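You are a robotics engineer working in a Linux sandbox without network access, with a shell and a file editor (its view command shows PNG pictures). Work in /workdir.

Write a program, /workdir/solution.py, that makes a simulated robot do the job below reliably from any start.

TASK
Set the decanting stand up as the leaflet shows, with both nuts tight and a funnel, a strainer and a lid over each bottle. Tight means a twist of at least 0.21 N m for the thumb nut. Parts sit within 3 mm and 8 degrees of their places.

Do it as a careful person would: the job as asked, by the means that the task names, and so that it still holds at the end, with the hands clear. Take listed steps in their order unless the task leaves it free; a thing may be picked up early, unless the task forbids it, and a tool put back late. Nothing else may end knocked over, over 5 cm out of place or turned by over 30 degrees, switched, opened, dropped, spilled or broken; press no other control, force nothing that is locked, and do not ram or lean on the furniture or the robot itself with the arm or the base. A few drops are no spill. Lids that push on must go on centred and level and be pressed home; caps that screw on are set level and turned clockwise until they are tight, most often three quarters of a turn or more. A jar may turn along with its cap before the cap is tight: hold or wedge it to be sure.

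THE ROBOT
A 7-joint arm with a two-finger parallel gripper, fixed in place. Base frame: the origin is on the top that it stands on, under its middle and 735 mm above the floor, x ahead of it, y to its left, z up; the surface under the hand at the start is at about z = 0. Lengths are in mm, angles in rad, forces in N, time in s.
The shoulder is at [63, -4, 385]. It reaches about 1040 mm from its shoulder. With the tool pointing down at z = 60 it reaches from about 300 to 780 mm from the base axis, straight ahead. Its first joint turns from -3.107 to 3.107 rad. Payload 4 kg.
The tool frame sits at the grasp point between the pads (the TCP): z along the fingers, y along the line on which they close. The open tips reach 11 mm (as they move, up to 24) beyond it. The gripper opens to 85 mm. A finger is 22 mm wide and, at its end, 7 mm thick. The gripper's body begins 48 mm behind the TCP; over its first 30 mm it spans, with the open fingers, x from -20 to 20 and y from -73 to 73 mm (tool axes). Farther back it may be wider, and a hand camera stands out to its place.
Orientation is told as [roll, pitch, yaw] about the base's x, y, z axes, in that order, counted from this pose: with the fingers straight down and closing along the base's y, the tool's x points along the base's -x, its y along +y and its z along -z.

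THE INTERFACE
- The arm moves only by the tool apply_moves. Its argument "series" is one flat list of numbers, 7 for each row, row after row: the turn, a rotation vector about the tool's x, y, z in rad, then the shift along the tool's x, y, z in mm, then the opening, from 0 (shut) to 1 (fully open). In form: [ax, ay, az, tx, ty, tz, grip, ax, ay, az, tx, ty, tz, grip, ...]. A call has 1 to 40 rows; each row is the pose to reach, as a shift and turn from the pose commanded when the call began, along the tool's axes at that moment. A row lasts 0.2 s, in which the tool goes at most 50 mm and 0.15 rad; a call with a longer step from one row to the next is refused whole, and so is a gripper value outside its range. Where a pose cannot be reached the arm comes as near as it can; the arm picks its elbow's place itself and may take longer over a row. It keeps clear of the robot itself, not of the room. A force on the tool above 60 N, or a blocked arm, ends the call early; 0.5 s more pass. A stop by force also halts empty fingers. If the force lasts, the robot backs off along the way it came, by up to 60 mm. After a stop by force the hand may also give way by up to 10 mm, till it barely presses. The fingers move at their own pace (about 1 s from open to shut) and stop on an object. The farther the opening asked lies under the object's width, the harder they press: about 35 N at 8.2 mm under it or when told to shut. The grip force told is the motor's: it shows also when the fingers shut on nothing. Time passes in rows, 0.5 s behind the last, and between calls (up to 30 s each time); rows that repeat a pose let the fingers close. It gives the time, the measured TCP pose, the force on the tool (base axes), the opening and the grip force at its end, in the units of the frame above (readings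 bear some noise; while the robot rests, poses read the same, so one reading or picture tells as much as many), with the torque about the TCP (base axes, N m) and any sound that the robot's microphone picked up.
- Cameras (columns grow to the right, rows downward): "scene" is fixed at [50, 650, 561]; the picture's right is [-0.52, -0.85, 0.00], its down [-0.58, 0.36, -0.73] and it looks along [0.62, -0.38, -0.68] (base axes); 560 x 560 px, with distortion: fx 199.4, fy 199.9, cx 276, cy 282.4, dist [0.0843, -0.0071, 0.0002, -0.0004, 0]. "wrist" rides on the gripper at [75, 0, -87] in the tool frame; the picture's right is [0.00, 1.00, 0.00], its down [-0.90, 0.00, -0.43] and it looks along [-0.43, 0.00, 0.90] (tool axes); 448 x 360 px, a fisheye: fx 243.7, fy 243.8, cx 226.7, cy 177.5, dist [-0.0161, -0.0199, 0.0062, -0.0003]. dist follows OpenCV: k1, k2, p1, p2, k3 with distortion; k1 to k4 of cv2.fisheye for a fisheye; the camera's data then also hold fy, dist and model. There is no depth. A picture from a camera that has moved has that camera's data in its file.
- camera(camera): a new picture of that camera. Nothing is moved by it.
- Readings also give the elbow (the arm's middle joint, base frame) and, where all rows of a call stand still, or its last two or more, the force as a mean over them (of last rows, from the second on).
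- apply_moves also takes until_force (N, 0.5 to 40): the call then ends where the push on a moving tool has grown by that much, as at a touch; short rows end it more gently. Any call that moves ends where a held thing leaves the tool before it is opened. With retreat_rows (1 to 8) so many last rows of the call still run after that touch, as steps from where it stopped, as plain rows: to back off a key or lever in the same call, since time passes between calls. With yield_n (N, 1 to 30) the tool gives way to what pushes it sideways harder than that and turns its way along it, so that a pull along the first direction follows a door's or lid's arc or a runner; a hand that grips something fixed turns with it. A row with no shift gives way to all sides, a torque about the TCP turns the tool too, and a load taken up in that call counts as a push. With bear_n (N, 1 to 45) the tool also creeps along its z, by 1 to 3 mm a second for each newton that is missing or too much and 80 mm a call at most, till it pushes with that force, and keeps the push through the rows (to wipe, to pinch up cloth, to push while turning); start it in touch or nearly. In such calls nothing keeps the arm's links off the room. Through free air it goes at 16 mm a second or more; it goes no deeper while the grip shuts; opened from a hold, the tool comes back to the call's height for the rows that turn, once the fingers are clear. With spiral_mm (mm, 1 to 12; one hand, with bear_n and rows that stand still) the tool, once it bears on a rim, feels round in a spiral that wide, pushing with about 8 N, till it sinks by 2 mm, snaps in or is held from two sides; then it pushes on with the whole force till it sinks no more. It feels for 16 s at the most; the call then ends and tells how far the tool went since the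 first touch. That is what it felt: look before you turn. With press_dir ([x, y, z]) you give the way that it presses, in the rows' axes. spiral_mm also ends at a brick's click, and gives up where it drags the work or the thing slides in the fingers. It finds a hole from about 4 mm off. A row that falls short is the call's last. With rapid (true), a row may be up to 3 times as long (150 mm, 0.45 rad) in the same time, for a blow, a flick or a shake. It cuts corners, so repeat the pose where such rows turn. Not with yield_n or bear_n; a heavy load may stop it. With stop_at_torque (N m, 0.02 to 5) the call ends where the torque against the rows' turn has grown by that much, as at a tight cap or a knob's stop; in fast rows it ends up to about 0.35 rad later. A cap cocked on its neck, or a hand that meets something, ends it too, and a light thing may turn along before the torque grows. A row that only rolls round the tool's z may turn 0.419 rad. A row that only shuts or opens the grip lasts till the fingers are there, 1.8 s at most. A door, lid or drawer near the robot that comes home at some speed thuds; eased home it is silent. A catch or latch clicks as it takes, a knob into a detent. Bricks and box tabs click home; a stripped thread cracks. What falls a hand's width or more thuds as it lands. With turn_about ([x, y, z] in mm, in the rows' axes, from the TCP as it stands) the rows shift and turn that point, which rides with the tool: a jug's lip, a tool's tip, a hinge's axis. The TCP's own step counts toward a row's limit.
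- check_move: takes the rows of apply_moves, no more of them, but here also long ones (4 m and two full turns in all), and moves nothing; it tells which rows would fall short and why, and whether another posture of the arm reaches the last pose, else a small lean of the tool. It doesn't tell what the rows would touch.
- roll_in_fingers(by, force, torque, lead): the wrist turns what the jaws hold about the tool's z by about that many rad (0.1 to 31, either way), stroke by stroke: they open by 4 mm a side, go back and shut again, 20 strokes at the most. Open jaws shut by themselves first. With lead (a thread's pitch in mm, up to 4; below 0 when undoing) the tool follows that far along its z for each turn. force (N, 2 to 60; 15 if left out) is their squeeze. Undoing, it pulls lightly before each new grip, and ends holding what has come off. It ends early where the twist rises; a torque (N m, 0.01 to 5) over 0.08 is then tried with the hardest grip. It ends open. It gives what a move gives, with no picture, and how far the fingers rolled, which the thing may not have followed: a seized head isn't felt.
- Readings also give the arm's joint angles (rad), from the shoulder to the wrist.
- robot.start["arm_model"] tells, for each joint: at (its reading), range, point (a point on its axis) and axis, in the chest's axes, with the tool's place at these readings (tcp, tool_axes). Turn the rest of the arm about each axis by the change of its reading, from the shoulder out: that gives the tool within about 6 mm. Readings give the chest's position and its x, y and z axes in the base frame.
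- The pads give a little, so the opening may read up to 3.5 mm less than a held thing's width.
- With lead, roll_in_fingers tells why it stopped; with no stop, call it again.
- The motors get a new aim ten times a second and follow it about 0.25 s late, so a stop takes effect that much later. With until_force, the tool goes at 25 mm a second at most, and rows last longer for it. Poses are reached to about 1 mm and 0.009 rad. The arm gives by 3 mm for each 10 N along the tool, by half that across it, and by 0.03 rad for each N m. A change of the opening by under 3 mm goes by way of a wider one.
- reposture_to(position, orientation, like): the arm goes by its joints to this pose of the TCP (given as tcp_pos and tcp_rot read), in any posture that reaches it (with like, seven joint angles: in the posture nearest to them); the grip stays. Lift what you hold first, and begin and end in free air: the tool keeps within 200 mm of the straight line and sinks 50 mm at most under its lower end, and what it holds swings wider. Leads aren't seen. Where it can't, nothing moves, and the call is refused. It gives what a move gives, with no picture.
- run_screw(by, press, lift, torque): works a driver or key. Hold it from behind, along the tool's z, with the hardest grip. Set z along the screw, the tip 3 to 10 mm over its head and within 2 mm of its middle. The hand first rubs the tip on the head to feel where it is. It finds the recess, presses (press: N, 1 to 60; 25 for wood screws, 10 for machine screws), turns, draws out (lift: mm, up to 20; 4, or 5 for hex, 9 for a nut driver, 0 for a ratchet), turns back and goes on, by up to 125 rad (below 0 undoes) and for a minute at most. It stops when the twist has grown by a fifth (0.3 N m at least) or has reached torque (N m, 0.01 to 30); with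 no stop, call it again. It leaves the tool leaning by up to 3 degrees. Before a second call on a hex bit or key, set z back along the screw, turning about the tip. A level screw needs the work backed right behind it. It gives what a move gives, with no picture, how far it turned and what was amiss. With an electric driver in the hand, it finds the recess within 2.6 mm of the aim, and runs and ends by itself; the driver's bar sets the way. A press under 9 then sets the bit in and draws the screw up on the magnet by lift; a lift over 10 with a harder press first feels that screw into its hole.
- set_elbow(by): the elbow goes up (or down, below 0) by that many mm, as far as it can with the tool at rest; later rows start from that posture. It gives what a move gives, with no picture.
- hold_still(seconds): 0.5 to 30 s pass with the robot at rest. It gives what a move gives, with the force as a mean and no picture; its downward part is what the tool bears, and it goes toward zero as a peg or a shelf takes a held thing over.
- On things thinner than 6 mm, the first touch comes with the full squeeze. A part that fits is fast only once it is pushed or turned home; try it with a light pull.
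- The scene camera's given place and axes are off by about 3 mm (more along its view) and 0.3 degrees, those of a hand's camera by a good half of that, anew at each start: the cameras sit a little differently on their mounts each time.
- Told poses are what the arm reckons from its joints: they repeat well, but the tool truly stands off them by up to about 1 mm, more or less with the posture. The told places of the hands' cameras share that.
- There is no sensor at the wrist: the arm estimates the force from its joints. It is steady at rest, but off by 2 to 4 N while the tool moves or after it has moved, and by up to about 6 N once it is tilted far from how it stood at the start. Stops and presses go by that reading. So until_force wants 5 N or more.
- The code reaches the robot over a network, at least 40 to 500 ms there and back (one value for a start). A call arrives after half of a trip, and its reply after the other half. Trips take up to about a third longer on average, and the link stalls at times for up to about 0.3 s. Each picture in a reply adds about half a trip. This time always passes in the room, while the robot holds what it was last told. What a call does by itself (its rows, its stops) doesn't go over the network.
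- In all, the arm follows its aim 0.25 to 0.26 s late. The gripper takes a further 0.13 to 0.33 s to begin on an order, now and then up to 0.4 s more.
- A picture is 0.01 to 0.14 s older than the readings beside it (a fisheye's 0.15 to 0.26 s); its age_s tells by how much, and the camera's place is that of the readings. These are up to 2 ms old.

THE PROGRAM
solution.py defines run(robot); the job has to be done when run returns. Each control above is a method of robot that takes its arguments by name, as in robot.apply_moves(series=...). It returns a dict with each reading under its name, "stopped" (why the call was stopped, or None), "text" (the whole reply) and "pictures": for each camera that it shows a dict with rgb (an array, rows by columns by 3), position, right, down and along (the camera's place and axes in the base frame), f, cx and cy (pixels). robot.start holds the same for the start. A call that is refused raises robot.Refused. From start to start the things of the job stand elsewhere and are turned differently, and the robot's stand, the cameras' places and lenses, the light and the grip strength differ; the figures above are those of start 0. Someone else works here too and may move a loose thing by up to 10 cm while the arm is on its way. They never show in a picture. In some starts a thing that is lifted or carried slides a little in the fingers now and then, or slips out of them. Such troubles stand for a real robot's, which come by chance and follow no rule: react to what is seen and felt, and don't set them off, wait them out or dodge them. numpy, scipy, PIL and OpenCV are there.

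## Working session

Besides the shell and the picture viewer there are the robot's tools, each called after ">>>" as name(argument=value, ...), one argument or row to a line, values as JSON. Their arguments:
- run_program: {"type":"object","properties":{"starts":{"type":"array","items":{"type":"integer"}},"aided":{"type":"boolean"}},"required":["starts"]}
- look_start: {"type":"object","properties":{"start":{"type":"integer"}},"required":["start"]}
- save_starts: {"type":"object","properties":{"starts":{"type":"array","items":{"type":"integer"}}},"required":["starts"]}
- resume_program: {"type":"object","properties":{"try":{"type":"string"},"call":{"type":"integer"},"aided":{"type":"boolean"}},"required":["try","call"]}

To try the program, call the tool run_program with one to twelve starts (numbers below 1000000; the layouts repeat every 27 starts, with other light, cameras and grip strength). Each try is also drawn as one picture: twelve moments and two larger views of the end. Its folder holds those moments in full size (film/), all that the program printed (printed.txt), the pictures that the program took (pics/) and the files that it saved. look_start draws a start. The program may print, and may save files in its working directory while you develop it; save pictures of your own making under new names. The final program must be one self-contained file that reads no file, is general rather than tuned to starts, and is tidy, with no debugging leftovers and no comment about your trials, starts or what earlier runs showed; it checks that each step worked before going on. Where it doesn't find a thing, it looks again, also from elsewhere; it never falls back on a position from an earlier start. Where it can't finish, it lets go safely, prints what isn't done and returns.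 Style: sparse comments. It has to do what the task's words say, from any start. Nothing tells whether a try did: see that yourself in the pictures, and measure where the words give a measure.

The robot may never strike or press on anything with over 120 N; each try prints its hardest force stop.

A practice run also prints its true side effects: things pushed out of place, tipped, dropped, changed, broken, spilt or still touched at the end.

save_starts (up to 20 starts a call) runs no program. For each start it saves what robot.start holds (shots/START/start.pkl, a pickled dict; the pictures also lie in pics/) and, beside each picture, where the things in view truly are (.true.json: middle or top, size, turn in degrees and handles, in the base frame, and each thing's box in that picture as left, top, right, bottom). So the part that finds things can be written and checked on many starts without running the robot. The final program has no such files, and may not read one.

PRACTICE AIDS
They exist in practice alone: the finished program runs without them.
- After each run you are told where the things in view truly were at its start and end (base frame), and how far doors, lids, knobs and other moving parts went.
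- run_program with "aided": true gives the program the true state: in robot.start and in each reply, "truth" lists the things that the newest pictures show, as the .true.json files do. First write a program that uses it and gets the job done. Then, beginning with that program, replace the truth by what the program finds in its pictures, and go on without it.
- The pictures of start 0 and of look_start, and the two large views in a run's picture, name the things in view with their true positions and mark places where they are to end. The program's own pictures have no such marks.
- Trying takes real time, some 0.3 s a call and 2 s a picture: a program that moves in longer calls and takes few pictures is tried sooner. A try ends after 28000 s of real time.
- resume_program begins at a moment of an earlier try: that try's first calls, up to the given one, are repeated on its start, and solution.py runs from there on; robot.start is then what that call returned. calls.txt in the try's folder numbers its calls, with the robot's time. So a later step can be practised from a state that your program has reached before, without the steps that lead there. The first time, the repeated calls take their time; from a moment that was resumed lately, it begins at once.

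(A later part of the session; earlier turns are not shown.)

```bash
cd /workdir; cat > tmp/list.py <<'E'
import json,pickle,sys,math
for s in map(int,sys.argv[1:]):
    d=json.load(open(f'/workdir/shots/{s}/pics/000_scene.true.json'))['things']
    w=json.load(open(f'/workdir/shots/{s}/pics/000_wrist.true.json'))['things']
    seen={(t['name'],tuple(t['centre'])):t for t in d+w}
    out=[]
    for t in sorted(seen.values(),key=lambda t:t['name']):
        n=t['name'].replace('decanting stand ','').replace('open frosted ','').replace('steel stand ','').replace('spacer ','').replace('thumb ','').replace('dust ','').replace(' cup','').replace('cup ','').replace('bottle nest','nest').replace('funnel bar','bar')
        c=[int(v) for v in t['centre']]
        out.append(f"{n}{c}".replace(' ','')+(f"y{int(t['yaw'])}" if n in('base','nest','bar','leaflet') or 'board' in n else '')+(f"T{t['tilt']}" if t['tilt'] else ''))
    print(s,' '.join(out))
E
python3 tmp/list.py $(seq 0 29) 32 54 59
```

```text
0 nest[199,157,16]y-45 funnel[468,-158,39] funnel[557,-194,39] leaflet[540,269,133]y-47 lid[314,-95,11] lid[359,-177,11] bar[226,247,21]y-45 bottle[555,-343,40] bottle[352,12,40] sleeve[334,249,59] sleeve[291,291,59] base[422,105,70]y-44 strainer[705,-124,23] strainer[483,-352,15] nut[95,281,15] nut[263,416,7]
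1 nest[130,252,16]y0 funnel[546,384,39] funnel[337,175,31] lid[306,411,11] lid[705,66,11] bar[85,335,21]y0 bottle[663,517,40] bottle[478,441,48] secondpartsboard[595,330,25]y0 sleeve[160,412,59] sleeve[100,412,59] base[327,310,70]y-4 strainer[567,130,15] strainer[703,380,23] nut[214,438,8]T11 nut[-89,344,7]
2 nest[306,131,8]y35 funnel[780,326,31] funnel[524,144,31] leaflet[340,570,133]y0 lid[667,155,11] lid[469,278,17]T33 bar[60,289,21]y-13 bottle[417,408,40] bottle[320,229,40] sleeve[150,346,59] sleeve[92,360,59] base[340,330,70]y0 strainer[605,460,19]T16 strainer[702,400,23] nut[-60,508,7] nut[91,550,7]
3 nest[270,86,16]y-45 funnel[733,-143,39] funnel[398,-284,31] lid[690,-420,11] lid[354,-115,11] bar[297,177,21]y-45 bottle[622,-64,48] bottle[581,19,40] secondpartsboard[654,-187,25]y-45 sleeve[404,178,59] sleeve[362,221,59] base[465,-9,70]y-48 strainer[797,-179,23] strainer[427,-189,15] nut[294,-43,7] nut[415,343,7]
4 nest[80,252,16]y0 funnel[551,597,31] funnel[542,248,39] lid[266,407,11] lid[349,175,11] bar[35,335,21]y0 bottle[646,231,48] bottle[606,376,48] secondpartsboard[545,330,25]y0 sleeve[110,412,59] sleeve[50,412,59] base[284,297,70]y-3 strainer[727,215,15] strainer[661,138,15] nut[254,203,7] nut[-59,496,7]
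5 nest[222,175,8]y-29 funnel[347,120,31] funnel[698,444,31] leaflet[283,578,133]y1 lid[582,227,19] lid[498,166,11] bar[2,268,21]y-11 bottle[384,338,26]T71 bottle[377,443,40] sleeve[91,329,59] sleeve[32,341,59] base[276,315,70]y5 strainer[727,193,15] strainer[745,273,15] nut[17,484,7] nut[-80,481,7]
6 nest[-92,383,16]y101 funnel[570,106,31] funnel[520,236,39] leaflet[224,520,133]y0 lid[185,124,11] lid[675,334,11] bar[-15,285,21]y0 bottle[586,436,14]T90 bottle[666,209,40] sleeve[60,362,59] sleeve[0,362,59] base[263,297,70]y113 strainer[355,67,15] strainer[399,377,23] nut[-204,323,7] nut[146,265,7]
7 nest[141,260,16]y1 funnel[306,414,31] funnel[461,148,31] leaflet[324,581,133]y1 lid[718,451,18]T35 lid[536,103,11] bar[95,343,21]y1 bottle[612,382,48] bottle[370,232,40] sleeve[168,421,59] sleeve[108,420,59] base[340,313,70]y0 strainer[542,290,23] strainer[439,216,15] nut[60,564,7] nut[-4,401,15]
8 nest[350,145,8]y4 funnel[602,369,26]T61 funnel[651,64,31] lid[423,370,11] lid[677,282,19] bar[82,257,21]y-9 bottle[450,186,40] bottle[610,201,48] secondpartsboard[595,280,25]y0 sleeve[168,322,59] sleeve[109,331,59] base[337,275,70]y3 strainer[782,208,15] strainer[622,498,15] nut[38,428,7] nut[-41,404,7]
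9 nest[-115,512,8]y82 funnel[273,167,31] funnel[714,273,31] leaflet[268,512,133]y-1 lid[607,273,19] lid[523,166,19] bar[35,285,21]y0 bottle[385,359,14]T90 bottle[554,486,40] sleeve[110,362,59] sleeve[50,362,59] base[275,287,70]y-2 strainer[639,395,19]T19 strainer[725,185,15] nut[83,232,15] nut[-133,339,7]
10 nest[199,86,16]y-45 funnel[406,-207,17]T75 funnel[711,-185,39] lid[458,-380,11] lid[625,-226,19] bar[226,177,21]y-45 bottle[411,-108,40] bottle[706,-335,40] secondpartsboard[583,-187,25]y-45 sleeve[334,178,59] sleeve[291,221,59] base[356,-24,70]y47 strainer[376,-342,15] strainer[751,-18,15] nut[437,90,7] nut[296,347,7]
11 nest[205,206,8]y37 funnel[446,123,31] funnel[620,442,31] lid[444,353,19] lid[373,162,11] bar[-15,304,21]y-1 bottle[425,54,40] bottle[553,140,40] secondpartsboard[495,330,25]y0 sleeve[62,379,59] sleeve[2,380,59] base[234,359,70]y-170 strainer[538,333,23] strainer[612,345,23] nut[-80,448,7] nut[-118,381,15]
12 nest[180,202,16]y0 funnel[539,332,39] funnel[664,113,31] leaflet[362,527,133]y2 lid[375,175,11] lid[645,229,19] bar[135,285,21]y0 bottle[798,304,14]T90 bottle[471,385,40] sleeve[210,362,59] sleeve[150,362,59] base[375,300,70]y0 strainer[772,174,20]T22 strainer[523,194,23] nut[43,381,15] nut[87,481,7]
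13 nest[141,232,16]y-44 funnel[546,4,23]T68 funnel[238,-35,31] lid[454,82,15]T20 lid[416,-52,19] firstpartsboard[162,319,12]y-44 bar[165,323,21]y-44 bottle[661,33,40] bottle[691,-125,40] sleeve[273,327,59] sleeve[229,369,59] base[347,144,70]y-162 strainer[371,-165,15] strainer[604,-107,23] nut[14,401,7] nut[109,525,7]
14 nest[180,202,16]y0 funnel[570,104,31] funnel[740,46,31] leaflet[374,529,133]y1 lid[787,420,15]T19 lid[650,102,11] bar[135,285,21]y0 bottle[405,142,40] bottle[591,368,48] sleeve[210,362,59] sleeve[150,362,59] base[392,296,70]y-3 strainer[437,201,15] strainer[665,468,15] nut[74,488,7] nut[15,397,12]T43
15 nest[290,160,8]y114 funnel[575,110,31] funnel[743,173,31] lid[312,297,11] lid[440,300,11] bar[135,335,21]y0 bottle[811,411,14]T90 bottle[538,382,48] secondpartsboard[647,337,25]y3 sleeve[210,412,59] sleeve[150,412,59] base[400,154,70]y-87 strainer[497,122,15] strainer[764,307,23] nut[123,529,7] nut[-31,337,7]
16 nest[220,252,16]y5 funnel[788,82,31] funnel[739,513,31] lid[825,422,16]T22 lid[603,138,11] bar[168,331,21]y5 bottle[633,359,48] bottle[835,298,40] sleeve[235,414,59] sleeve[175,409,59] base[452,247,70]y-77 strainer[735,240,23] strainer[660,220,23] nut[151,543,7] nut[362,396,7]
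17 nest[108,450,15]y55T7 funnel[823,437,31] funnel[783,208,31] lid[659,45,11] lid[588,219,19] bar[185,335,21]y0 bottle[450,387,40] bottle[539,332,14]T90 sleeve[260,412,59] sleeve[200,412,59] base[431,221,70]y-130 strainer[668,267,23] strainer[805,335,23] nut[28,285,7] nut[314,429,8]T11
18 nest[159,144,8]y77 funnel[565,254,39] funnel[701,233,39] lid[355,224,11] lid[793,225,11] bar[64,342,21]y2 bottle[777,348,40] bottle[476,384,48] secondpartsboard[595,330,25]y0 sleeve[137,421,59] sleeve[77,419,59] base[337,328,70]y2 strainer[470,170,15] strainer[626,123,15] nut[11,393,15] nut[80,509,7]
19 nest[434,202,8]y13 funnel[303,428,31] funnel[708,540,31] lid[683,376,20]T3 lid[835,250,11] bar[110,286,21]y3 bottle[535,132,40] bottle[628,390,22]T90 secondpartsboard[645,330,25]y0 sleeve[181,366,59] sleeve[121,363,59] base[373,334,70]y2 strainer[644,220,23] strainer[774,351,20]T22 nut[101,563,7] nut[275,226,7]
20 nest[180,252,16]y0 funnel[298,249,31] funnel[487,182,31] lid[332,414,11] lid[450,414,11] firstpartsboard[135,330,12]y0 bar[135,335,21]y0 bottle[484,318,40] bottle[647,434,48] sleeve[210,412,59] sleeve[150,412,59] base[391,258,70]y89 strainer[867,330,15] strainer[690,194,19]T16 nut[92,495,7] nut[-42,390,7]
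21 nest[217,213,8]y102 funnel[488,160,31] funnel[646,413,39] leaflet[275,577,133]y2 lid[215,314,11] lid[549,466,15]T18 bar[35,335,21]y0 bottle[476,260,48] bottle[690,179,40] sleeve[110,412,59] sleeve[50,412,59] base[332,249,70]y83 strainer[556,215,21]T26 strainer[566,365,23] nut[-45,507,7] nut[-134,348,7]
22 nest[130,252,16]y0 funnel[650,106,31] funnel[486,103,31] lid[768,222,11] lid[326,130,11] bar[85,335,21]y0 bottle[502,391,48] bottle[615,251,48] secondpartsboard[595,330,25]y0 sleeve[160,412,59] sleeve[100,412,59] base[336,313,70]y52 strainer[587,432,23] strainer[724,461,15] nut[-106,393,7] nut[-21,436,15]
23 nest[325,64,8]y148 funnel[510,328,39] funnel[361,371,31] lid[501,121,11] lid[686,79,11] bar[85,285,21]y0 bottle[779,232,40] bottle[582,335,48] sleeve[160,362,59] sleeve[100,362,59] base[340,280,70]y0 strainer[726,196,20]T20 strainer[369,182,15] nut[55,495,7] nut[162,230,15]
24 nest[99,260,16]y4 funnel[329,419,31] funnel[596,488,31] leaflet[244,579,133]y0 lid[737,396,11] lid[602,155,11] bar[49,340,21]y4 bottle[708,367,14]T90 bottle[510,432,48] sleeve[118,422,59] sleeve[59,417,59] base[289,206,70]y127 strainer[343,353,15] strainer[447,145,15] nut[-84,428,12]T45 nut[-156,356,7]
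25 nest[80,252,16]y0 funnel[547,476,31] funnel[504,341,39] lid[707,452,11] lid[289,183,11] bar[35,335,21]y0 bottle[401,144,40] bottle[649,556,40] secondpartsboard[545,330,25]y0 sleeve[110,412,59] sleeve[50,412,59] base[284,311,70]y0 strainer[671,113,15] strainer[432,397,23] nut[-146,279,7] nut[-60,512,7]
26 nest[230,152,16]y0 funnel[821,308,31] funnel[808,90,31] leaflet[477,478,133]y1 lid[569,118,17]T30 lid[528,272,11] bar[185,235,21]y0 bottle[448,248,40] bottle[491,342,40] sleeve[260,312,59] sleeve[200,312,59] base[423,111,70]y-134 strainer[654,62,15] strainer[894,228,15] nut[65,349,11]T40 nut[128,387,7]
27 nest[199,157,16]y-45 funnel[468,-158,39] funnel[557,-194,39] leaflet[540,269,133]y-47 lid[314,-95,11] lid[359,-177,11] bar[226,247,21]y-45 bottle[555,-343,40] bottle[352,12,40] sleeve[334,249,59] sleeve[291,291,59] base[422,105,70]y-44 strainer[705,-124,23] strainer[483,-352,15] nut[95,281,15] nut[263,416,7]
28 nest[130,252,16]y0 funnel[546,384,39] funnel[337,175,31] lid[306,411,11] lid[705,66,11] bar[85,335,21]y0 bottle[663,517,40] bottle[478,441,48] secondpartsboard[595,330,25]y0 sleeve[160,412,59] sleeve[100,412,59] base[327,310,70]y-4 strainer[567,130,15] strainer[703,380,23] nut[214,438,8]T11 nut[-88,344,7]
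29 nest[306,131,8]y35 funnel[780,326,31] funnel[524,144,31] leaflet[340,570,133]y0 lid[667,155,11] lid[469,278,17]T33 bar[60,289,21]y-13 bottle[417,408,40] bottle[320,229,40] sleeve[150,346,59] sleeve[92,360,59] base[340,330,70]y0 strainer[605,460,19]T16 strainer[702,400,23] nut[-60,508,7] nut[91,550,7]
32 nest[222,175,8]y-29 funnel[347,120,31] funnel[698,444,31] lid[582,227,19] lid[498,166,11] bar[2,268,21]y-11 bottle[384,338,26]T71 bottle[377,443,40] secondpartsboard[545,330,25]y0 sleeve[91,329,59] sleeve[32,341,59] base[276,315,70]y5 strainer[727,193,15] strainer[745,273,15] nut[17,484,7] nut[-80,481,7]
54 nest[199,157,16]y-45 funnel[468,-158,39] funnel[557,-194,39] leaflet[540,269,133]y-47 lid[314,-95,11] lid[359,-177,11] bar[226,247,21]y-45 bottle[555,-343,40] bottle[352,12,40] sleeve[334,249,59] sleeve[291,291,59] base[422,105,70]y-44 strainer[705,-124,23] strainer[483,-352,15] nut[95,281,15] nut[263,416,7]
59 nest[222,175,8]y-29 funnel[347,120,31] funnel[698,445,31] lid[582,227,19] lid[498,166,11] bar[2,268,21]y-11 bottle[384,338,26]T71 bottle[377,443,40] sleeve[91,329,59] sleeve[32,341,59] base[276,315,70]y5 strainer[727,193,15] strainer[745,274,15] nut[17,484,7] nut[-80,481,7]
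```

```bash
cd /workdir; cat > solution.py <<'E'
import numpy as np, time, os, sys
from scipy.spatial.transform import Rotation as Rot
R0=np.diag([-1.,1,-1])
def rot(rpy): return Rot.from_euler('xyz',rpy).as_matrix()@R0
def rpy(R): return Rot.from_matrix(R@R0.T).as_euler('xyz')
class Arm:
    def __init__(s,robot):
        s.r=robot; s.last=robot.start; s.p=np.array(s.last['tcp_pos']); s.R=rot(s.last['tcp_rot']); s.g=1.0
    def go(s,p,R=None,g=None,**kw):
        p=np.array(p,float); R=s.R if R is None else R; g=s.g if g is None else g
        d=s.R.T@(p-s.p); w=Rot.from_matrix(s.R.T@R).as_rotvec()
        n=int(max(1,np.ceil(np.linalg.norm(d)/40),np.ceil(np.linalg.norm(w)/0.14)))
        rows=[[*(w*k/n),*(d*k/n),g] for k in range(1,n+1)]
        t=time.time()
        s.last=s.r.apply_moves(series=[float(v) for r in rows for v in r],**kw)
        print('dt',time.time()-t,list(s.last['pictures']),s.last['text'].replace('\n',' | '))
        print('  err',np.array(s.last['tcp_pos'])-p, Rot.from_matrix(rot(s.last['tcp_rot'])@R.T).as_rotvec())
        s.p,s.R,s.g=p,R,g
def campose(pos,along,up):
    a=np.array(along,float); a/=np.linalg.norm(a)
    d=-np.array(up,float); d-=a*(d@a); d/=np.linalg.norm(d); r=np.cross(d,a)
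    C=np.array([[0,1,0],[-0.9024,0,-0.4311],[-0.4311,0,0.9024]]).T
    R=np.array([r,d,a]).T@C.T
    return np.array(pos)-R@np.array([75,0,-87]),R
def run(robot):
    print(os.getcwd(),os.listdir('.'),dir(robot),os.cpu_count())
    a=Arm(robot)
    a.go([340,330,330],rot([0,0,np.pi/2]),0.0)
    n=np.array([0,0.9,-0.42])
    for c,dist in [((340,540,135),260),((240,565,190),150),((440,565,190),150),((240,530,110),150),((440,530,110),150),((340,505,60),170)]:
        nn=np.array([0,0.85,-0.53]) if c[2]>100 else np.array([0,0.7,-0.71])
        p,R=campose(np.array(c)-nn*dist,nn,(0,0,1))
        a.go(p,R)
        t=time.time(); r=robot.camera(camera='wrist'); print('cam',time.time()-t,r['text'])
    robot.camera(camera='scene')
E
```

```text
(no output)
```

>>> run_program(
  starts=[2],
)

```text
start 2: the program ran to its end; ended at 17 s after 14 calls; force stops 0; side effects: ds base is still touched; picture: runs/003_start2/film.png
truly, at the start (base frame, mm): steel stand base middle [340.0, 330.0, 70.0], turned 0.0 degrees; bottle nest middle [306.0, 131.0, 8.0], turned 35.0 degrees; funnel bar middle [60.0, 289.0, 21.0], turned -13.0 degrees; spacer sleeve middle [150.0, 346.0, 59.0], turned -13.0 degrees; open frosted bottle middle [417.0, 408.0, 40.0], turned -81.0 degrees; cup funnel middle [780.0, 326.0, 31.0], turned -114.0 degrees; strainer cup middle [605.0, 460.0, 19.0], turned -19.0 degrees; dust lid middle [667.0, 155.0, 11.0], turned 93.0 degrees; spacer sleeve middle [92.0, 360.0, 59.0], turned -13.0 degrees; open frosted bottle middle [320.0, 229.0, 40.0], turned -58.0 degrees; cup funnel middle [524.0, 144.0, 31.0], turned -6.0 degrees; strainer cup middle [702.0, 400.0, 23.0], turned -134.0 degrees; dust lid middle [469.0, 278.0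, 17.0], turned -10.0 degrees; thumb nut middle [-60.0, 508.0, 7.0], turned 24.0 degrees; thumb nut middle [91.0, 550.0, 7.0], turned -43.0 degrees; decanting stand leaflet middle [340.0, 570.0, 133.0], turned 0.0 degrees
truly, at the end (base frame, mm): steel stand base middle [382.0, 367.0, 70.0], turned 6.0 degrees; bottle nest middle [306.0, 131.0, 8.0], turned 35.0 degrees; spacer sleeve middle [145.0, 345.0, 59.0], turned -13.0 degrees; open frosted bottle middle [496.0, 426.0, 40.0], turned -94.0 degrees; cup funnel middle [780.0, 326.0, 31.0], turned -114.0 degrees; strainer cup middle [627.0, 464.0, 18.0], turned 34.0 degrees; dust lid middle [667.0, 155.0, 11.0], turned 93.0 degrees; spacer sleeve middle [86.0, 359.0, 59.0], turned -13.0 degrees; open frosted bottle middle [320.0, 229.0, 40.0], turned -58.0 degrees; strainer cup middle [731.0, 391.0, 23.0], turned -139.0 degrees; dust lid middle [479.0, 287.0, 15.0], turned 3.0 degrees; thumb nut middle [-60.0, 508.0, 7.0], turned 24.0 degrees; thumb nut middle [91.0, 550.0, 7.0], turned -43.0 degrees; decanting stand leaflet middle [340.0, 570.0, 133.0], turned 0.0 degrees; second decanting stand parts board middle [621.0, 330.0, 25.0], turned -6.0 degrees; first decanting stand parts board middle [54.0, 282.0, 12.0], turned -13.0 degrees
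.0], [0.0, 1.0, 0.0], [0.0, 0.0, 1.0]]
  err [-0.2         0.3099145  -0.24906106] [ 8.53531139e-05 -1.56184488e-03 -1.16219923e-04]
cam 0.8973970413208008 taken
dt 1.3247742652893066 [] t: 12.3 | tcp_pos: [439.3, 516.5, 185.2] | tcp_rot: [0.005, 1.459, -1.565] | contact_force: [1.3, -0.7, 5.1] | moment: [-0.92, 0.11, 0.33] | opening: 0.0 | gripper_force: 29.5 | joint angles: [-0.239, 1.916, -1.375, 1.777, 0.305, -0.024, 1.644] | elbow: [444.1, -104.0, 248.2] | joints allow a turn about the tool's z of: [6.283, -2.793] | chest position: [-0.1, 0.0, 384.8] | chest axes: [[1.0, 0.0, 0.0], [0.0, 1.0, 0.0], [0.0, 0.0, 1.0]]
  err [-0.7         0.9099145  -0.04906106] [ 7.61957646e-05 -5.57784204e-04  8.27560961e-04]
cam 0.9337828159332275 taken
dt 1.3176469802856445 [] t: 14.1 | tcp_pos: [246.6, 480.7, 108.3] | tcp_rot: [-0.029, 1.429, -1.571] | contact_force: [11.7, -0.7, 12.1] | moment: [-2.16, 0.34, 1.93] | opening: 0.0 | gripper_force: 29.3 | joint angles: [-0.265, 2.129, -1.038, 2.162, 0.56, -0.478, 1.707] | elbow: [405.1, -102.1, 166.0] | joints allow a turn about the tool's z of: [4.712, -2.793] | chest position: [-0.1, 0.0, 384.8] | chest axes: [[1.0, 0.0, 0.0], [0.0, 1.0, 0.0001], [0.0, -0.0001, 1.0]]
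  err [6.6        0.1099145  3.05093894] [-0.02992294  0.0036715   0.02856447]
cam 1.2059693336486816 taken
dt 1.7097301483154297 [] t: 15.7 | tcp_pos: [434.7, 481.4, 104.5] | tcp_rot: [0.0, 1.457, -1.589] | contact_force: [-6.1, -1.6, 6.2] | moment: [-1.27, 0.02, -0.61] | opening: 0.0 | gripper_force: 29.5 | joint angles: [-0.361, 2.126, -1.339, 1.731, 0.635, 0.084, 1.532] | elbow: [393.9, -137.0, 167.9] | joints allow a turn about the tool's z of: [6.283, -1.92] | chest position: [-0.1, 0.0, 384.8] | chest axes: [[1.0, 0.0, 0.0], [0.0, 1.0, 0.0], [0.0, 0.0, 1.0]]
  err [-5.3         0.8099145  -0.74906106] [-1.92536770e-03  1.75248662e-05 -1.82036676e-02]
cam 1.0000927448272705 taken
dt 0.9348263740539551 [] t: 17.0 | tcp_pos: [346.5, 442.4, 80.6] | tcp_rot: [-0.01, 1.22, -1.583] | contact_force: [6.3, -0.1, 7.9] | moment: [-1.18, 0.26, 0.47] | opening: 0.0 | gripper_force: 29.2 | joint angles: [-0.293, 1.812, -1.005, 2.068, 0.447, -0.342, 1.503] | elbow: [449.9, -126.9, 290.0] | joints allow a turn about the tool's z of: [5.934, -3.316] | chest position: [-0.1, 0.0, 384.8] | chest axes: [[1.0, -0.0001, 0.0], [0.0001, 1.0, 0.0], [0.0, 0.0, 1.0]]
  err [6.5        0.068419   0.01510949] [-0.00395532  0.00344197 -0.00280583]
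cam 0.9248700141906738 taken
```

```bash
cd /workdir; ls runs/003_start2 runs/003_start2/*/; head -c 1800 runs/003_start2/printed.txt; cat runs/003_start2/calls.txt | cut -c1-200; python3 -c "
import cv2,numpy as np,glob
f=sorted(glob.glob('runs/003_start2/pics/*wrist.png'))
print(f)
ims=[cv2.resize(cv2.imread(x),None,fx=1.4,fy=1.4,interpolation=cv2.INTER_CUBIC) for x in f[-6:]]
cv2.imwrite('tmp/a.png',np.vstack([np.hstack(ims[r*3:r*3+3]) for r in range(2)]))
"
```

```text
runs/003_start2:
calls.txt
film
film.png
pics
printed.txt
solution.py

runs/003_start2/film/:
00_0s.png
01_0s.png
02_9s.png
03_9s.png
04_9s.png
05_14s.png
06_14s.png
07_17s.png
08_17s.png
09_17s.png
10_17s.png
11_17s.png

runs/003_start2/pics/:
000_scene.json
000_scene.png
000_wrist.json
000_wrist.png
004_wrist.json
004_wrist.png
006_wrist.json
006_wrist.png
008_wrist.json
008_wrist.png
011_wrist.json
011_wrist.png
013_wrist.json
013_wrist.png
015_wrist.json
015_wrist.png
016_scene.json
016_scene.png
/workdir/runs/003_start2 ['.link', 'solution.py', 'printed.txt', 'pics'] ['Refused', '__class__', '__delattr__', '__dict__', '__dir__', '__doc__', '__eq__', '__firstlineno__', '__format__', '__ge__', '__getattr__', '__getattribute__', '__getstate__', '__gt__', '__hash__', '__init__', '__init_subclass__', '__le__', '__lt__', '__module__', '__ne__', '__new__', '__reduce__', '__reduce_ex__', '__repr__', '__setattr__', '__sizeof__', '__static_attributes__', '__str__', '__subclasshook__', '__weakref__', '_answer', '_n', 'start'] 2
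dt 1.9499754905700684 [] t: 3.4 | tcp_pos: [340.6, 330.1, 330.2] | tcp_rot: [0.0, 0.002, 1.572] | contact_force: [0.2, 1.0, -0.1] | moment: [-0.34, 0.0, -0.02] | opening: 0.0 | gripper_force: 29.6 | joint angles: [0.096, 0.848, -1.484, 1.63, 0.85, 1.468, 3.06] | elbow: [371.0, 19.1, 667.9] | joints allow a turn about the tool's z of: [6.283, -0.349] | chest position: [-0.1, 0.0, 384.8] | chest axes: [[1.0, -0.0001, 0.0], [0.0001, 1.0, 0.0], [0.0, 0.0, 1.0]]
  err [0.6 0.1 0.2] [-1.99999976e-03 -1.20367321e-06  1.20367280e-03]
dt 3.0669848918914795 [] t: 8.5 | tcp_pos: [339.9, 397.3, 188.1] | tcp_rot: [-0.014, 1.461, -1.586] | contact_force: [0.3, -2.7, 7.9] | moment: [-1.4, -0.01, 0.2] | opening: 0.0 | gripper_force: 29.7 | joint angles: [-0.583, 1.974, -1.208, 2.211, 0.0, -0.166, 2.094] | elbow: [380.1, -222.0, 224.9] | joints allow a turn about the tool's z of: [6.283, -2.443] | chest position: [-0.1, 0.0, 384.8] | chest axes: [[1.0, 0.0, 0.0], [0.0, 1.0, 0.0], [0.0, 0.0, 1.0]]
  err [-0.1         0.2099145  -0.44906106] [ 0.00208624  0.00153267 -0.00128956]
cam 1.5255002975463867 taken
dt 0.8954105377197266 [] t: 9.9 | tcp_pos: [239.8, 515.9, 185.0] | tcp_rot: [0.014, 1.459, -1.557] | contact_force: [1.6, -1.1, 5.6] | moment: [-0.95, 0.21, 0.32]1 3.4 s apply_moves
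2 8.5 s apply_moves
3 8.6 s camera
4 9.9 s apply_moves
5 10.0 s camera
6 12.3 s apply_moves
7 12.3 s camera
8 14.1 s apply_moves
9 14.2 s camera
10 15.7 s apply_moves
11 15.8 s camera
12 17.0 s apply_moves
13 17.0 s camera
14 17.1 s camera
['runs/003_start2/pics/000_wrist.png', 'runs/003_start2/pics/004_wrist.png', 'runs/003_start2/pics/006_wrist.png', 'runs/003_start2/pics/008_wrist.png', 'runs/003_start2/pics/011_wrist.png', 'runs/003_start2/pics/013_wrist.png', 'runs/003_start2/pics/015_wrist.png']
```

View /workdir/tmp/a.png

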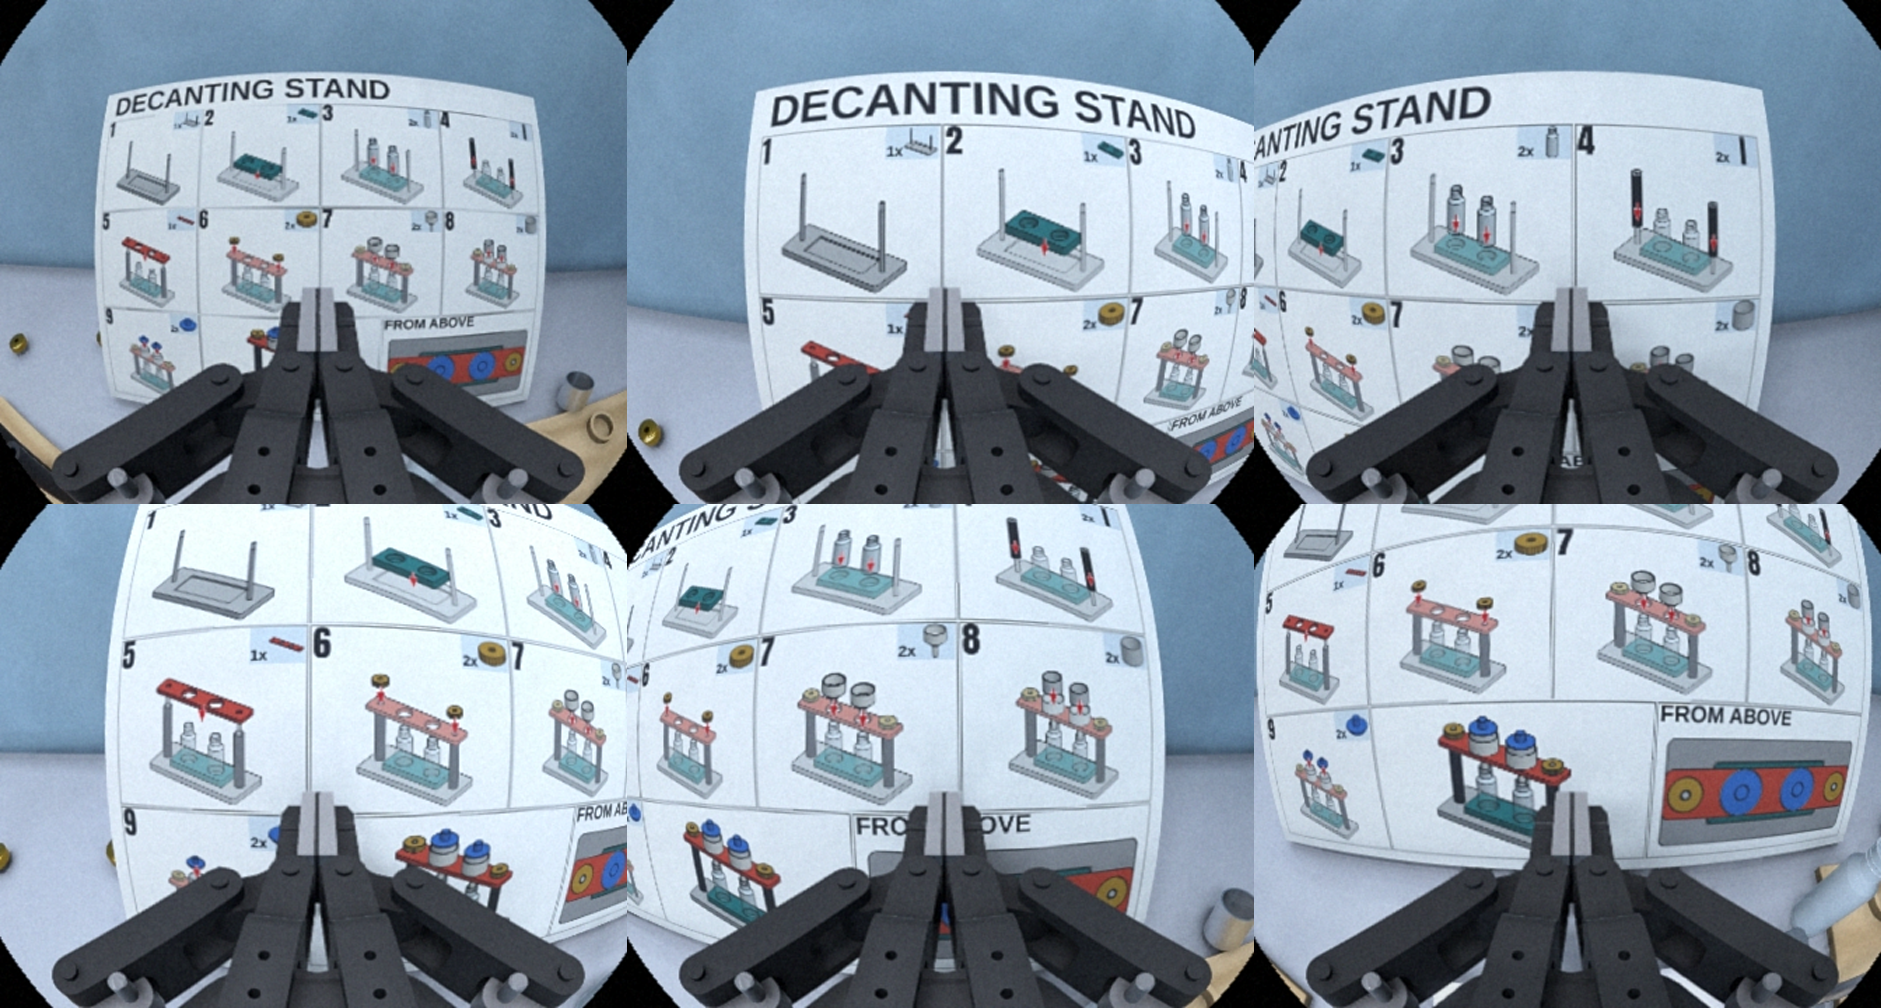

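View /workdir/runs/003_start2/film.png

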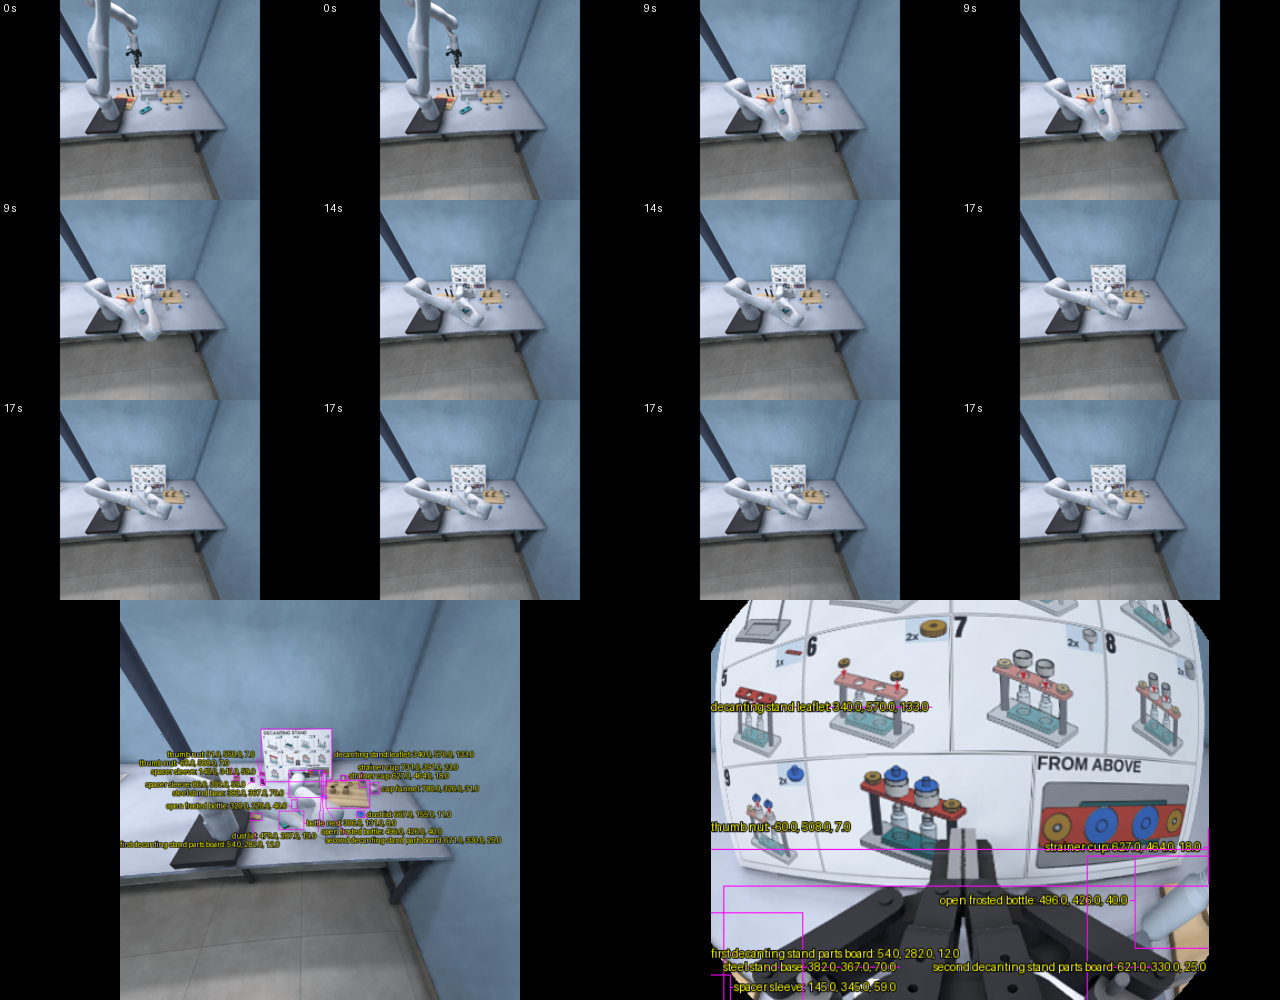

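```bash
cd /workdir; cat > tmp/rect.py <<'E'
import pickle,cv2,numpy as np,sys
def proj(c,P):
    d=P-c['position']; x=d@c['right']; y=d@c['down']; z=d@c['along']
    k=c['dist']
    if c['model']=='fisheye':
        r=np.hypot(x,y)+1e-9; t=np.arctan2(r,z); t2=t*t
        s=t*(1+t2*(k[0]+t2*(k[1]+t2*(k[2]+t2*k[3]))))/r
        return np.stack([c['f']*x*s+c['cx'],c['fy']*y*s+c['cy']],-1),t<1.2
    ok=z>1; x=x/z; y=y/z; r2=x*x+y*y; s=1+r2*(k[0]+r2*(k[1]+r2*k[4]))
    return np.stack([c['f']*(x*s+2*k[2]*x*y+k[3]*(r2+2*x*x))+c['cx'],c['fy']*(y*s+k[2]*(r2+2*y*y)+2*k[3]*x*y)+c['cy']],-1),ok&(r2<5)
if __name__=='__main__':
  ims=[]
  for s in map(int,sys.argv[1:]):
    c=pickle.load(open(f'shots/{s}/start.pkl','rb'))['pictures']['scene']
    X,Y=np.meshgrid(np.arange(-400,1300,3.),np.arange(900,-800,-3.))
    uv,ok=proj(c,np.stack([X,Y,0*X],-1)); uv[~ok]=-9
    im=cv2.remap(c['rgb'][...,::-1].copy(),uv[...,0].astype('f4'),uv[...,1].astype('f4'),cv2.INTER_LINEAR)
    for v in range(-800,1300,200):
        cv2.line(im,(int((v+400)/3),0),(int((v+400)/3),999),(0,255,255) if v else (0,0,255),1); cv2.line(im,(0,int((900-v)/3)),(999,int((900-v)/3)),(0,255,255) if v else (0,0,255),1)
    cv2.putText(im,str(s),(5,25),0,.8,(255,255,255),2)
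    ims.append(im)
  cv2.imwrite('tmp/a.png',np.vstack([np.hstack(ims[i:i+3]) for i in range(0,len(ims),3)]))
E
python3 tmp/rect.py 0 2 3 4 13 26
```

```text
(no output)
```

View /workdir/tmp/a.png

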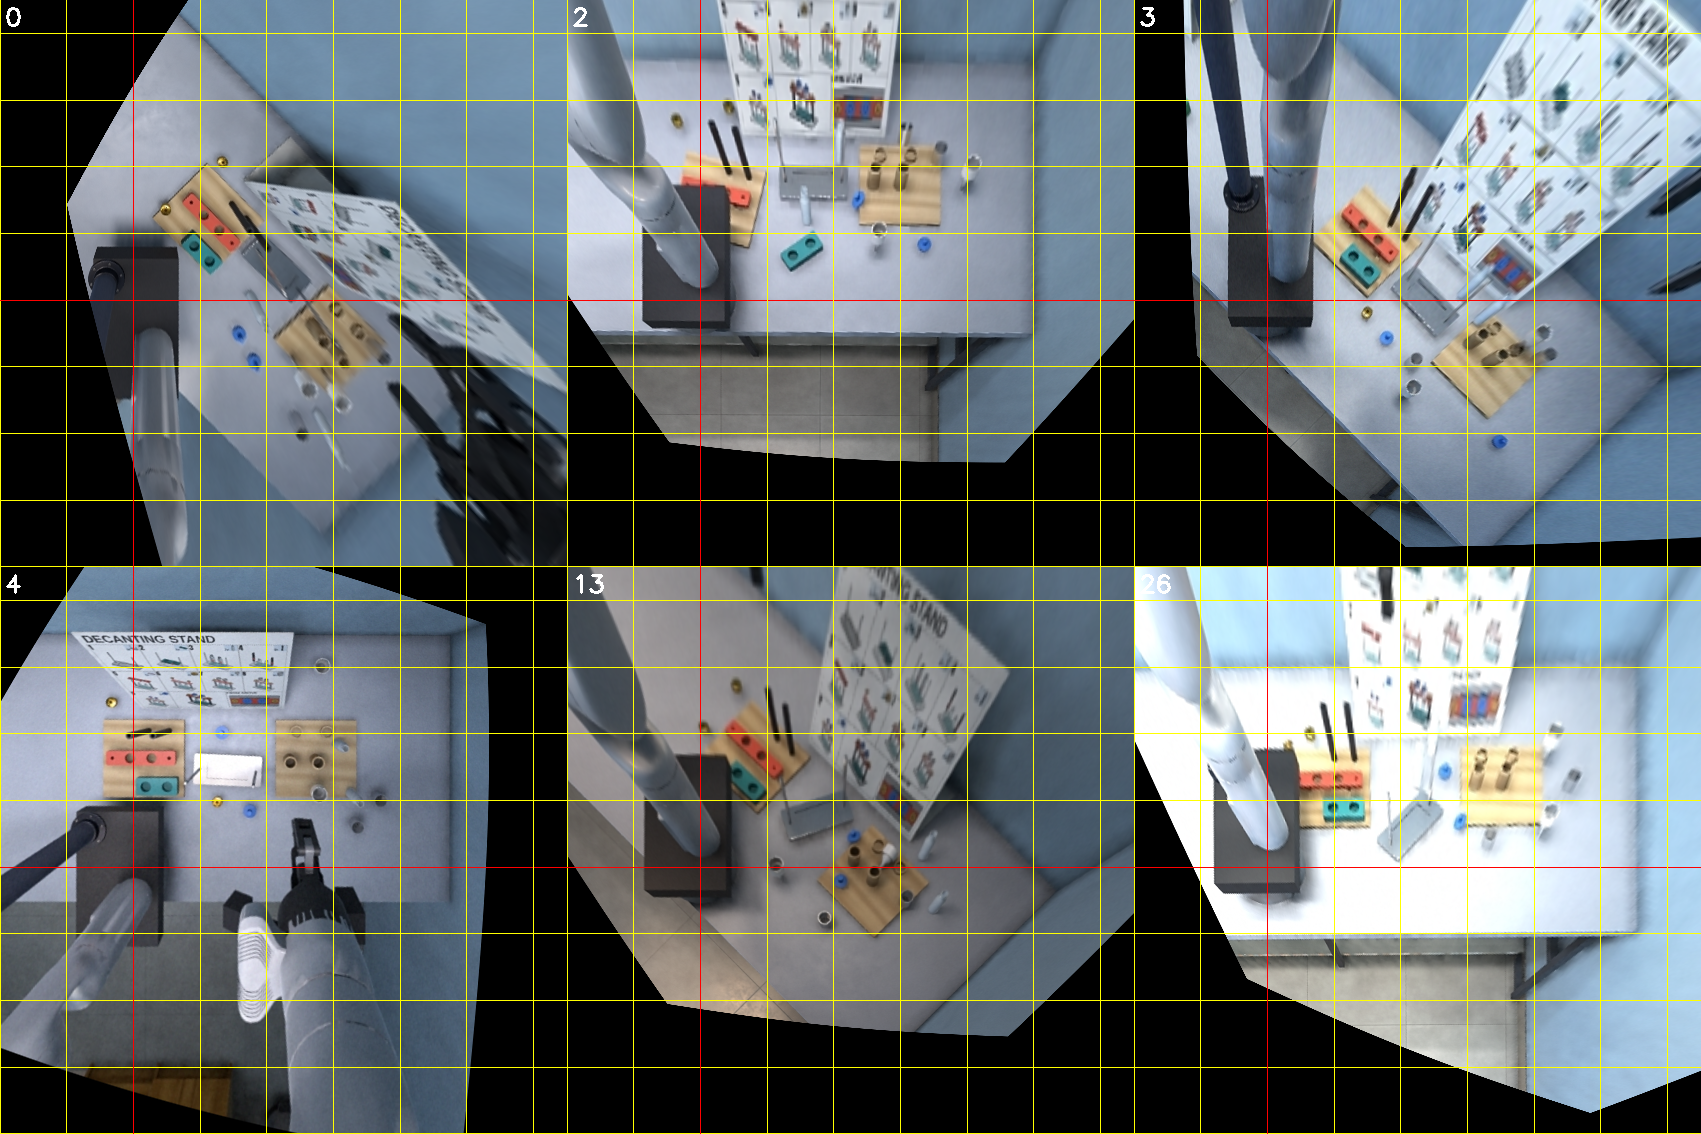

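```bash
cd /workdir; mkdir -p dev; cat > dev/lib0.py <<'E'
import numpy as np, time, os, sys, pickle
from scipy.spatial.transform import Rotation as Rot
R0=np.diag([-1.,1,-1])
def rot(rpy): return Rot.from_euler('xyz',rpy).as_matrix()@R0
def rpy(R): return Rot.from_matrix(R@R0.T).as_euler('xyz')
def rv(w): return Rot.from_rotvec(w).as_matrix()
def lg(R): return Rot.from_matrix(R).as_rotvec()
class Kin:
    def __init__(s,st):
        m=st['arm_model']; o=np.array(st['chest position'])
        s.at=np.array(m['at']); s.lim=np.array(m['range']); s.pt=np.array(m['point'])+o; s.ax=np.array(m['axis']); s.ax/=np.linalg.norm(s.ax,axis=1)[:,None]
        s.p=np.array(m['tcp'])+o; u,_,vt=np.linalg.svd(np.array(m['tool_axes']).T); s.R=u@vt
    def fk(s,q):
        R=np.eye(3); t=np.zeros(3); P=[];A=[]
        for i,Q in enumerate(rv(s.ax*(q-s.at)[:,None])):
            P.append(R@s.pt[i]+t); A.append(R@s.ax[i])
            t=R@(s.pt[i]-Q@s.pt[i])+t; R=R@Q
        return R@s.p+t,R@s.R,np.array(P),np.array(A)
    def ik(s,p,R,q=None):
        az=np.arctan2(p[1],p[0]-60)
        yaw=np.arctan2(-R[1,0],-R[0,0])
        q=np.array([az,.6,0,1.5,0,1.0,(yaw-az)%(2*np.pi)-np.pi]) if q is None else np.array(q)
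        for i in range(100):
            pp,RR,P,A=s.fk(q); e=np.r_[(p-pp)/300,lg(R@RR.T)]
            J=np.vstack([np.cross(A,pp-P).T/300,A.T]); Ji=J.T@np.linalg.inv(J@J.T+1e-4*np.eye(6))
            n=np.zeros(7); n[2]=-.3*q[2]
            dq=Ji@e+(np.eye(7)-Ji@J)@n*(i<60); dq*=min(1,.3/np.abs(dq).max()); q=np.clip(q+dq,s.lim[:,0],s.lim[:,1])
            if np.abs(dq).max()<1e-4: break
        return q,np.linalg.norm(e)<2e-3
class Arm:
    def __init__(s,robot):
        s.r=robot; s.last=robot.start; s.p=np.array(s.last['tcp_pos']); s.R=rot(s.last['tcp_rot']); s.g=s.last['opening']/85; s.g=min(s.g,1.)
        s.kin=Kin(robot.start) if 'arm_model' in robot.start else None; s.shots=[]
    def log(s,tag):
        l=s.last
        print(tag,l['t'],l['stopped'],'p',l['tcp_pos'],'err',(np.array(l['tcp_pos'])-s.p).round(2), lg(rot(l['tcp_rot'])@s.R.T).round(4),'F',l['contact_force'],'M',l['moment'],'o',l['opening'],l['gripper_force'],'q',l['joint angles'])
    def go(s,p=None,R=None,g=None,step=40,hold=0,**kw):
        p=s.p if p is None else np.array(p,float); R=s.R if R is None else R; g=s.g if g is None else g
        d=s.R.T@(p-s.p); w=lg(s.R.T@R)
        n=int(max(1,np.ceil(np.linalg.norm(d)/step),np.ceil(np.linalg.norm(w)/0.14)))
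        rows=[[*(w*k/n),*(d*k/n),g] for k in list(range(1,n+1))+[n]*hold]
        s.last=s.r.apply_moves(series=[float(v) for r in rows for v in r],**kw)
        s.p,s.R,s.g=p,R,g
        s.log('go')
        if kw: print(s.last['text'].replace('\n',' | '))
        if s.last['stopped'] or kw: s.sync()
    def sync(s): s.p=np.array(s.last['tcp_pos']); s.R=rot(s.last['tcp_rot'])
    def jump(s,p,R):
        q,ok=s.kin.ik(np.array(p,float),R)
        s.last=s.r.reposture_to(position=[float(v) for v in p],orientation=[float(v) for v in rpy(R)],like=[float(v) for v in q])
        s.p,s.R=np.array(p,float),R
        s.log(f'jump {ok} {q.round(2)}')
    def look(s,tag='',cam='wrist'):
        r=s.r.camera(camera=cam); r['tag']=tag; r['pose']=(np.array(s.last['tcp_pos']),rot(s.last['tcp_rot'])); s.shots.append(r); return r
    def dump(s): pickle.dump(s.shots,open('shots.pkl','wb'))
CAMR=np.array([[0,1,0],[-0.9024,0,-0.4311],[-0.4311,0,0.9024]]).T
def viewpose(target,yaw,tilt,dist,up=0.25):
    R=rot([0,0,yaw])@rv([0,tilt,0])
    ray=R@CAMR@np.array([0,-np.sin(up),np.cos(up)])
    return np.array(target)-ray*dist-R@np.array([75,0,-87]),R
E
cat dev/lib0.py > solution.py; cat >> solution.py <<'E'
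def run(robot):
    a=Arm(robot)
    T=robot.start['truth']
    print(type(T), str(T)[:600])
    a.go(a.p+[0,0,10])
    targets=[('base',(284,297,30),290),('lid',(349,175,11),140),('nut',(254,203,7),140),('funnel',(551,597,31),165),('strainer',(661,138,15),150),('bottle',(606,376,48),175),('nest',(80,252,16),190),('bar',(35,335,21),250),('sleeve',(110,412,70),190),('board2',(545,330,20),260)]
    for name,c,dist in targets:
        az=np.arctan2(c[1],c[0]-60)
        for yaw,tilt in [(az+np.pi*0.6,-0.1),(az+np.pi*0.6,-0.75)] if name not in('nut','lid','nest','bar') else [(az+np.pi*.9,-0.1),(az+np.pi*.9,-0.5)]:
            if name=='funnel': yaw=az+.5
            if name=='strainer': yaw=az-1.5
            p,R=viewpose(c,yaw,tilt,dist)
            print(name,p)
            try:
                a.go([*a.p[:2],300]); a.jump([p[0],p[1],300],R); a.go(p,R,hold=1); a.look(name)
            except robot.Refused as e: print(e)
    a.go([*a.p[:2],300])
    a.dump()
E
python3 - <<'E'
import sys; sys.path.insert(0,'dev')
from lib0 import *
st=pickle.load(open('shots/2/start.pkl','rb'))
k=Kin(st)
p,R,P,A=k.fk(np.array([-0.583, 1.974, -1.208, 2.211, 0.0, -0.166, 2.094])); print(p,rpy(R))
p,R,P,A=k.fk(np.zeros(7)); print(p,R.round(3),P.round(1),A.round(3))
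for t in (-0.1,-0.75): print(viewpose((0,0,0),0,t,150))
E
```

```text
[340.47977154 397.09469389 187.96689838] [-0.01599598  1.4593551  -1.59064127]
[5.98162478e+01 1.37769145e+00 1.42941070e+03] [[-1.  0.  0.]
 [-0. -1. -0.]
 [ 0. -0.  1.]] [[ 5.9900e+01  0.0000e+00  2.5650e+02]
 [ 5.9900e+01 -5.4000e+00  3.8480e+02]
 [ 5.9900e+01 -1.1800e+01  5.9520e+02]
 [ 5.9900e+01 -5.4000e+00  8.0560e+02]
 [ 5.9800e+01  1.0000e+00  1.0140e+03]
 [ 5.9900e+01  1.2000e+00  1.1199e+03]
 [ 5.9800e+01  1.3000e+00  1.2873e+03]] [[ 0.  0.  1.]
 [-0.  1.  0.]
 [ 0.  0. -1.]
 [-0.  1.  0.]
 [-0.  0. -1.]
 [-0.  1.  0.]
 [-0.  0. -1.]]
(array([39.5998835 ,  0.        , 64.42561382]), array([[-0.99500417,  0.        ,  0.09983342],
       [ 0.        ,  1.        ,  0.        ],
       [-0.09983342,  0.        , -0.99500417]]))
(array([-7.46467998,  0.        , 75.25349853]), array([[-0.73168887,  0.        ,  0.68163876],
       [ 0.        ,  1.        ,  0.        ],
       [-0.68163876,  0.        , -0.73168887]]))
```

```bash
cd /workdir; sed -i 's/-0.75)\]/-0.6)]/' solution.py
```

```text
(no output)
```

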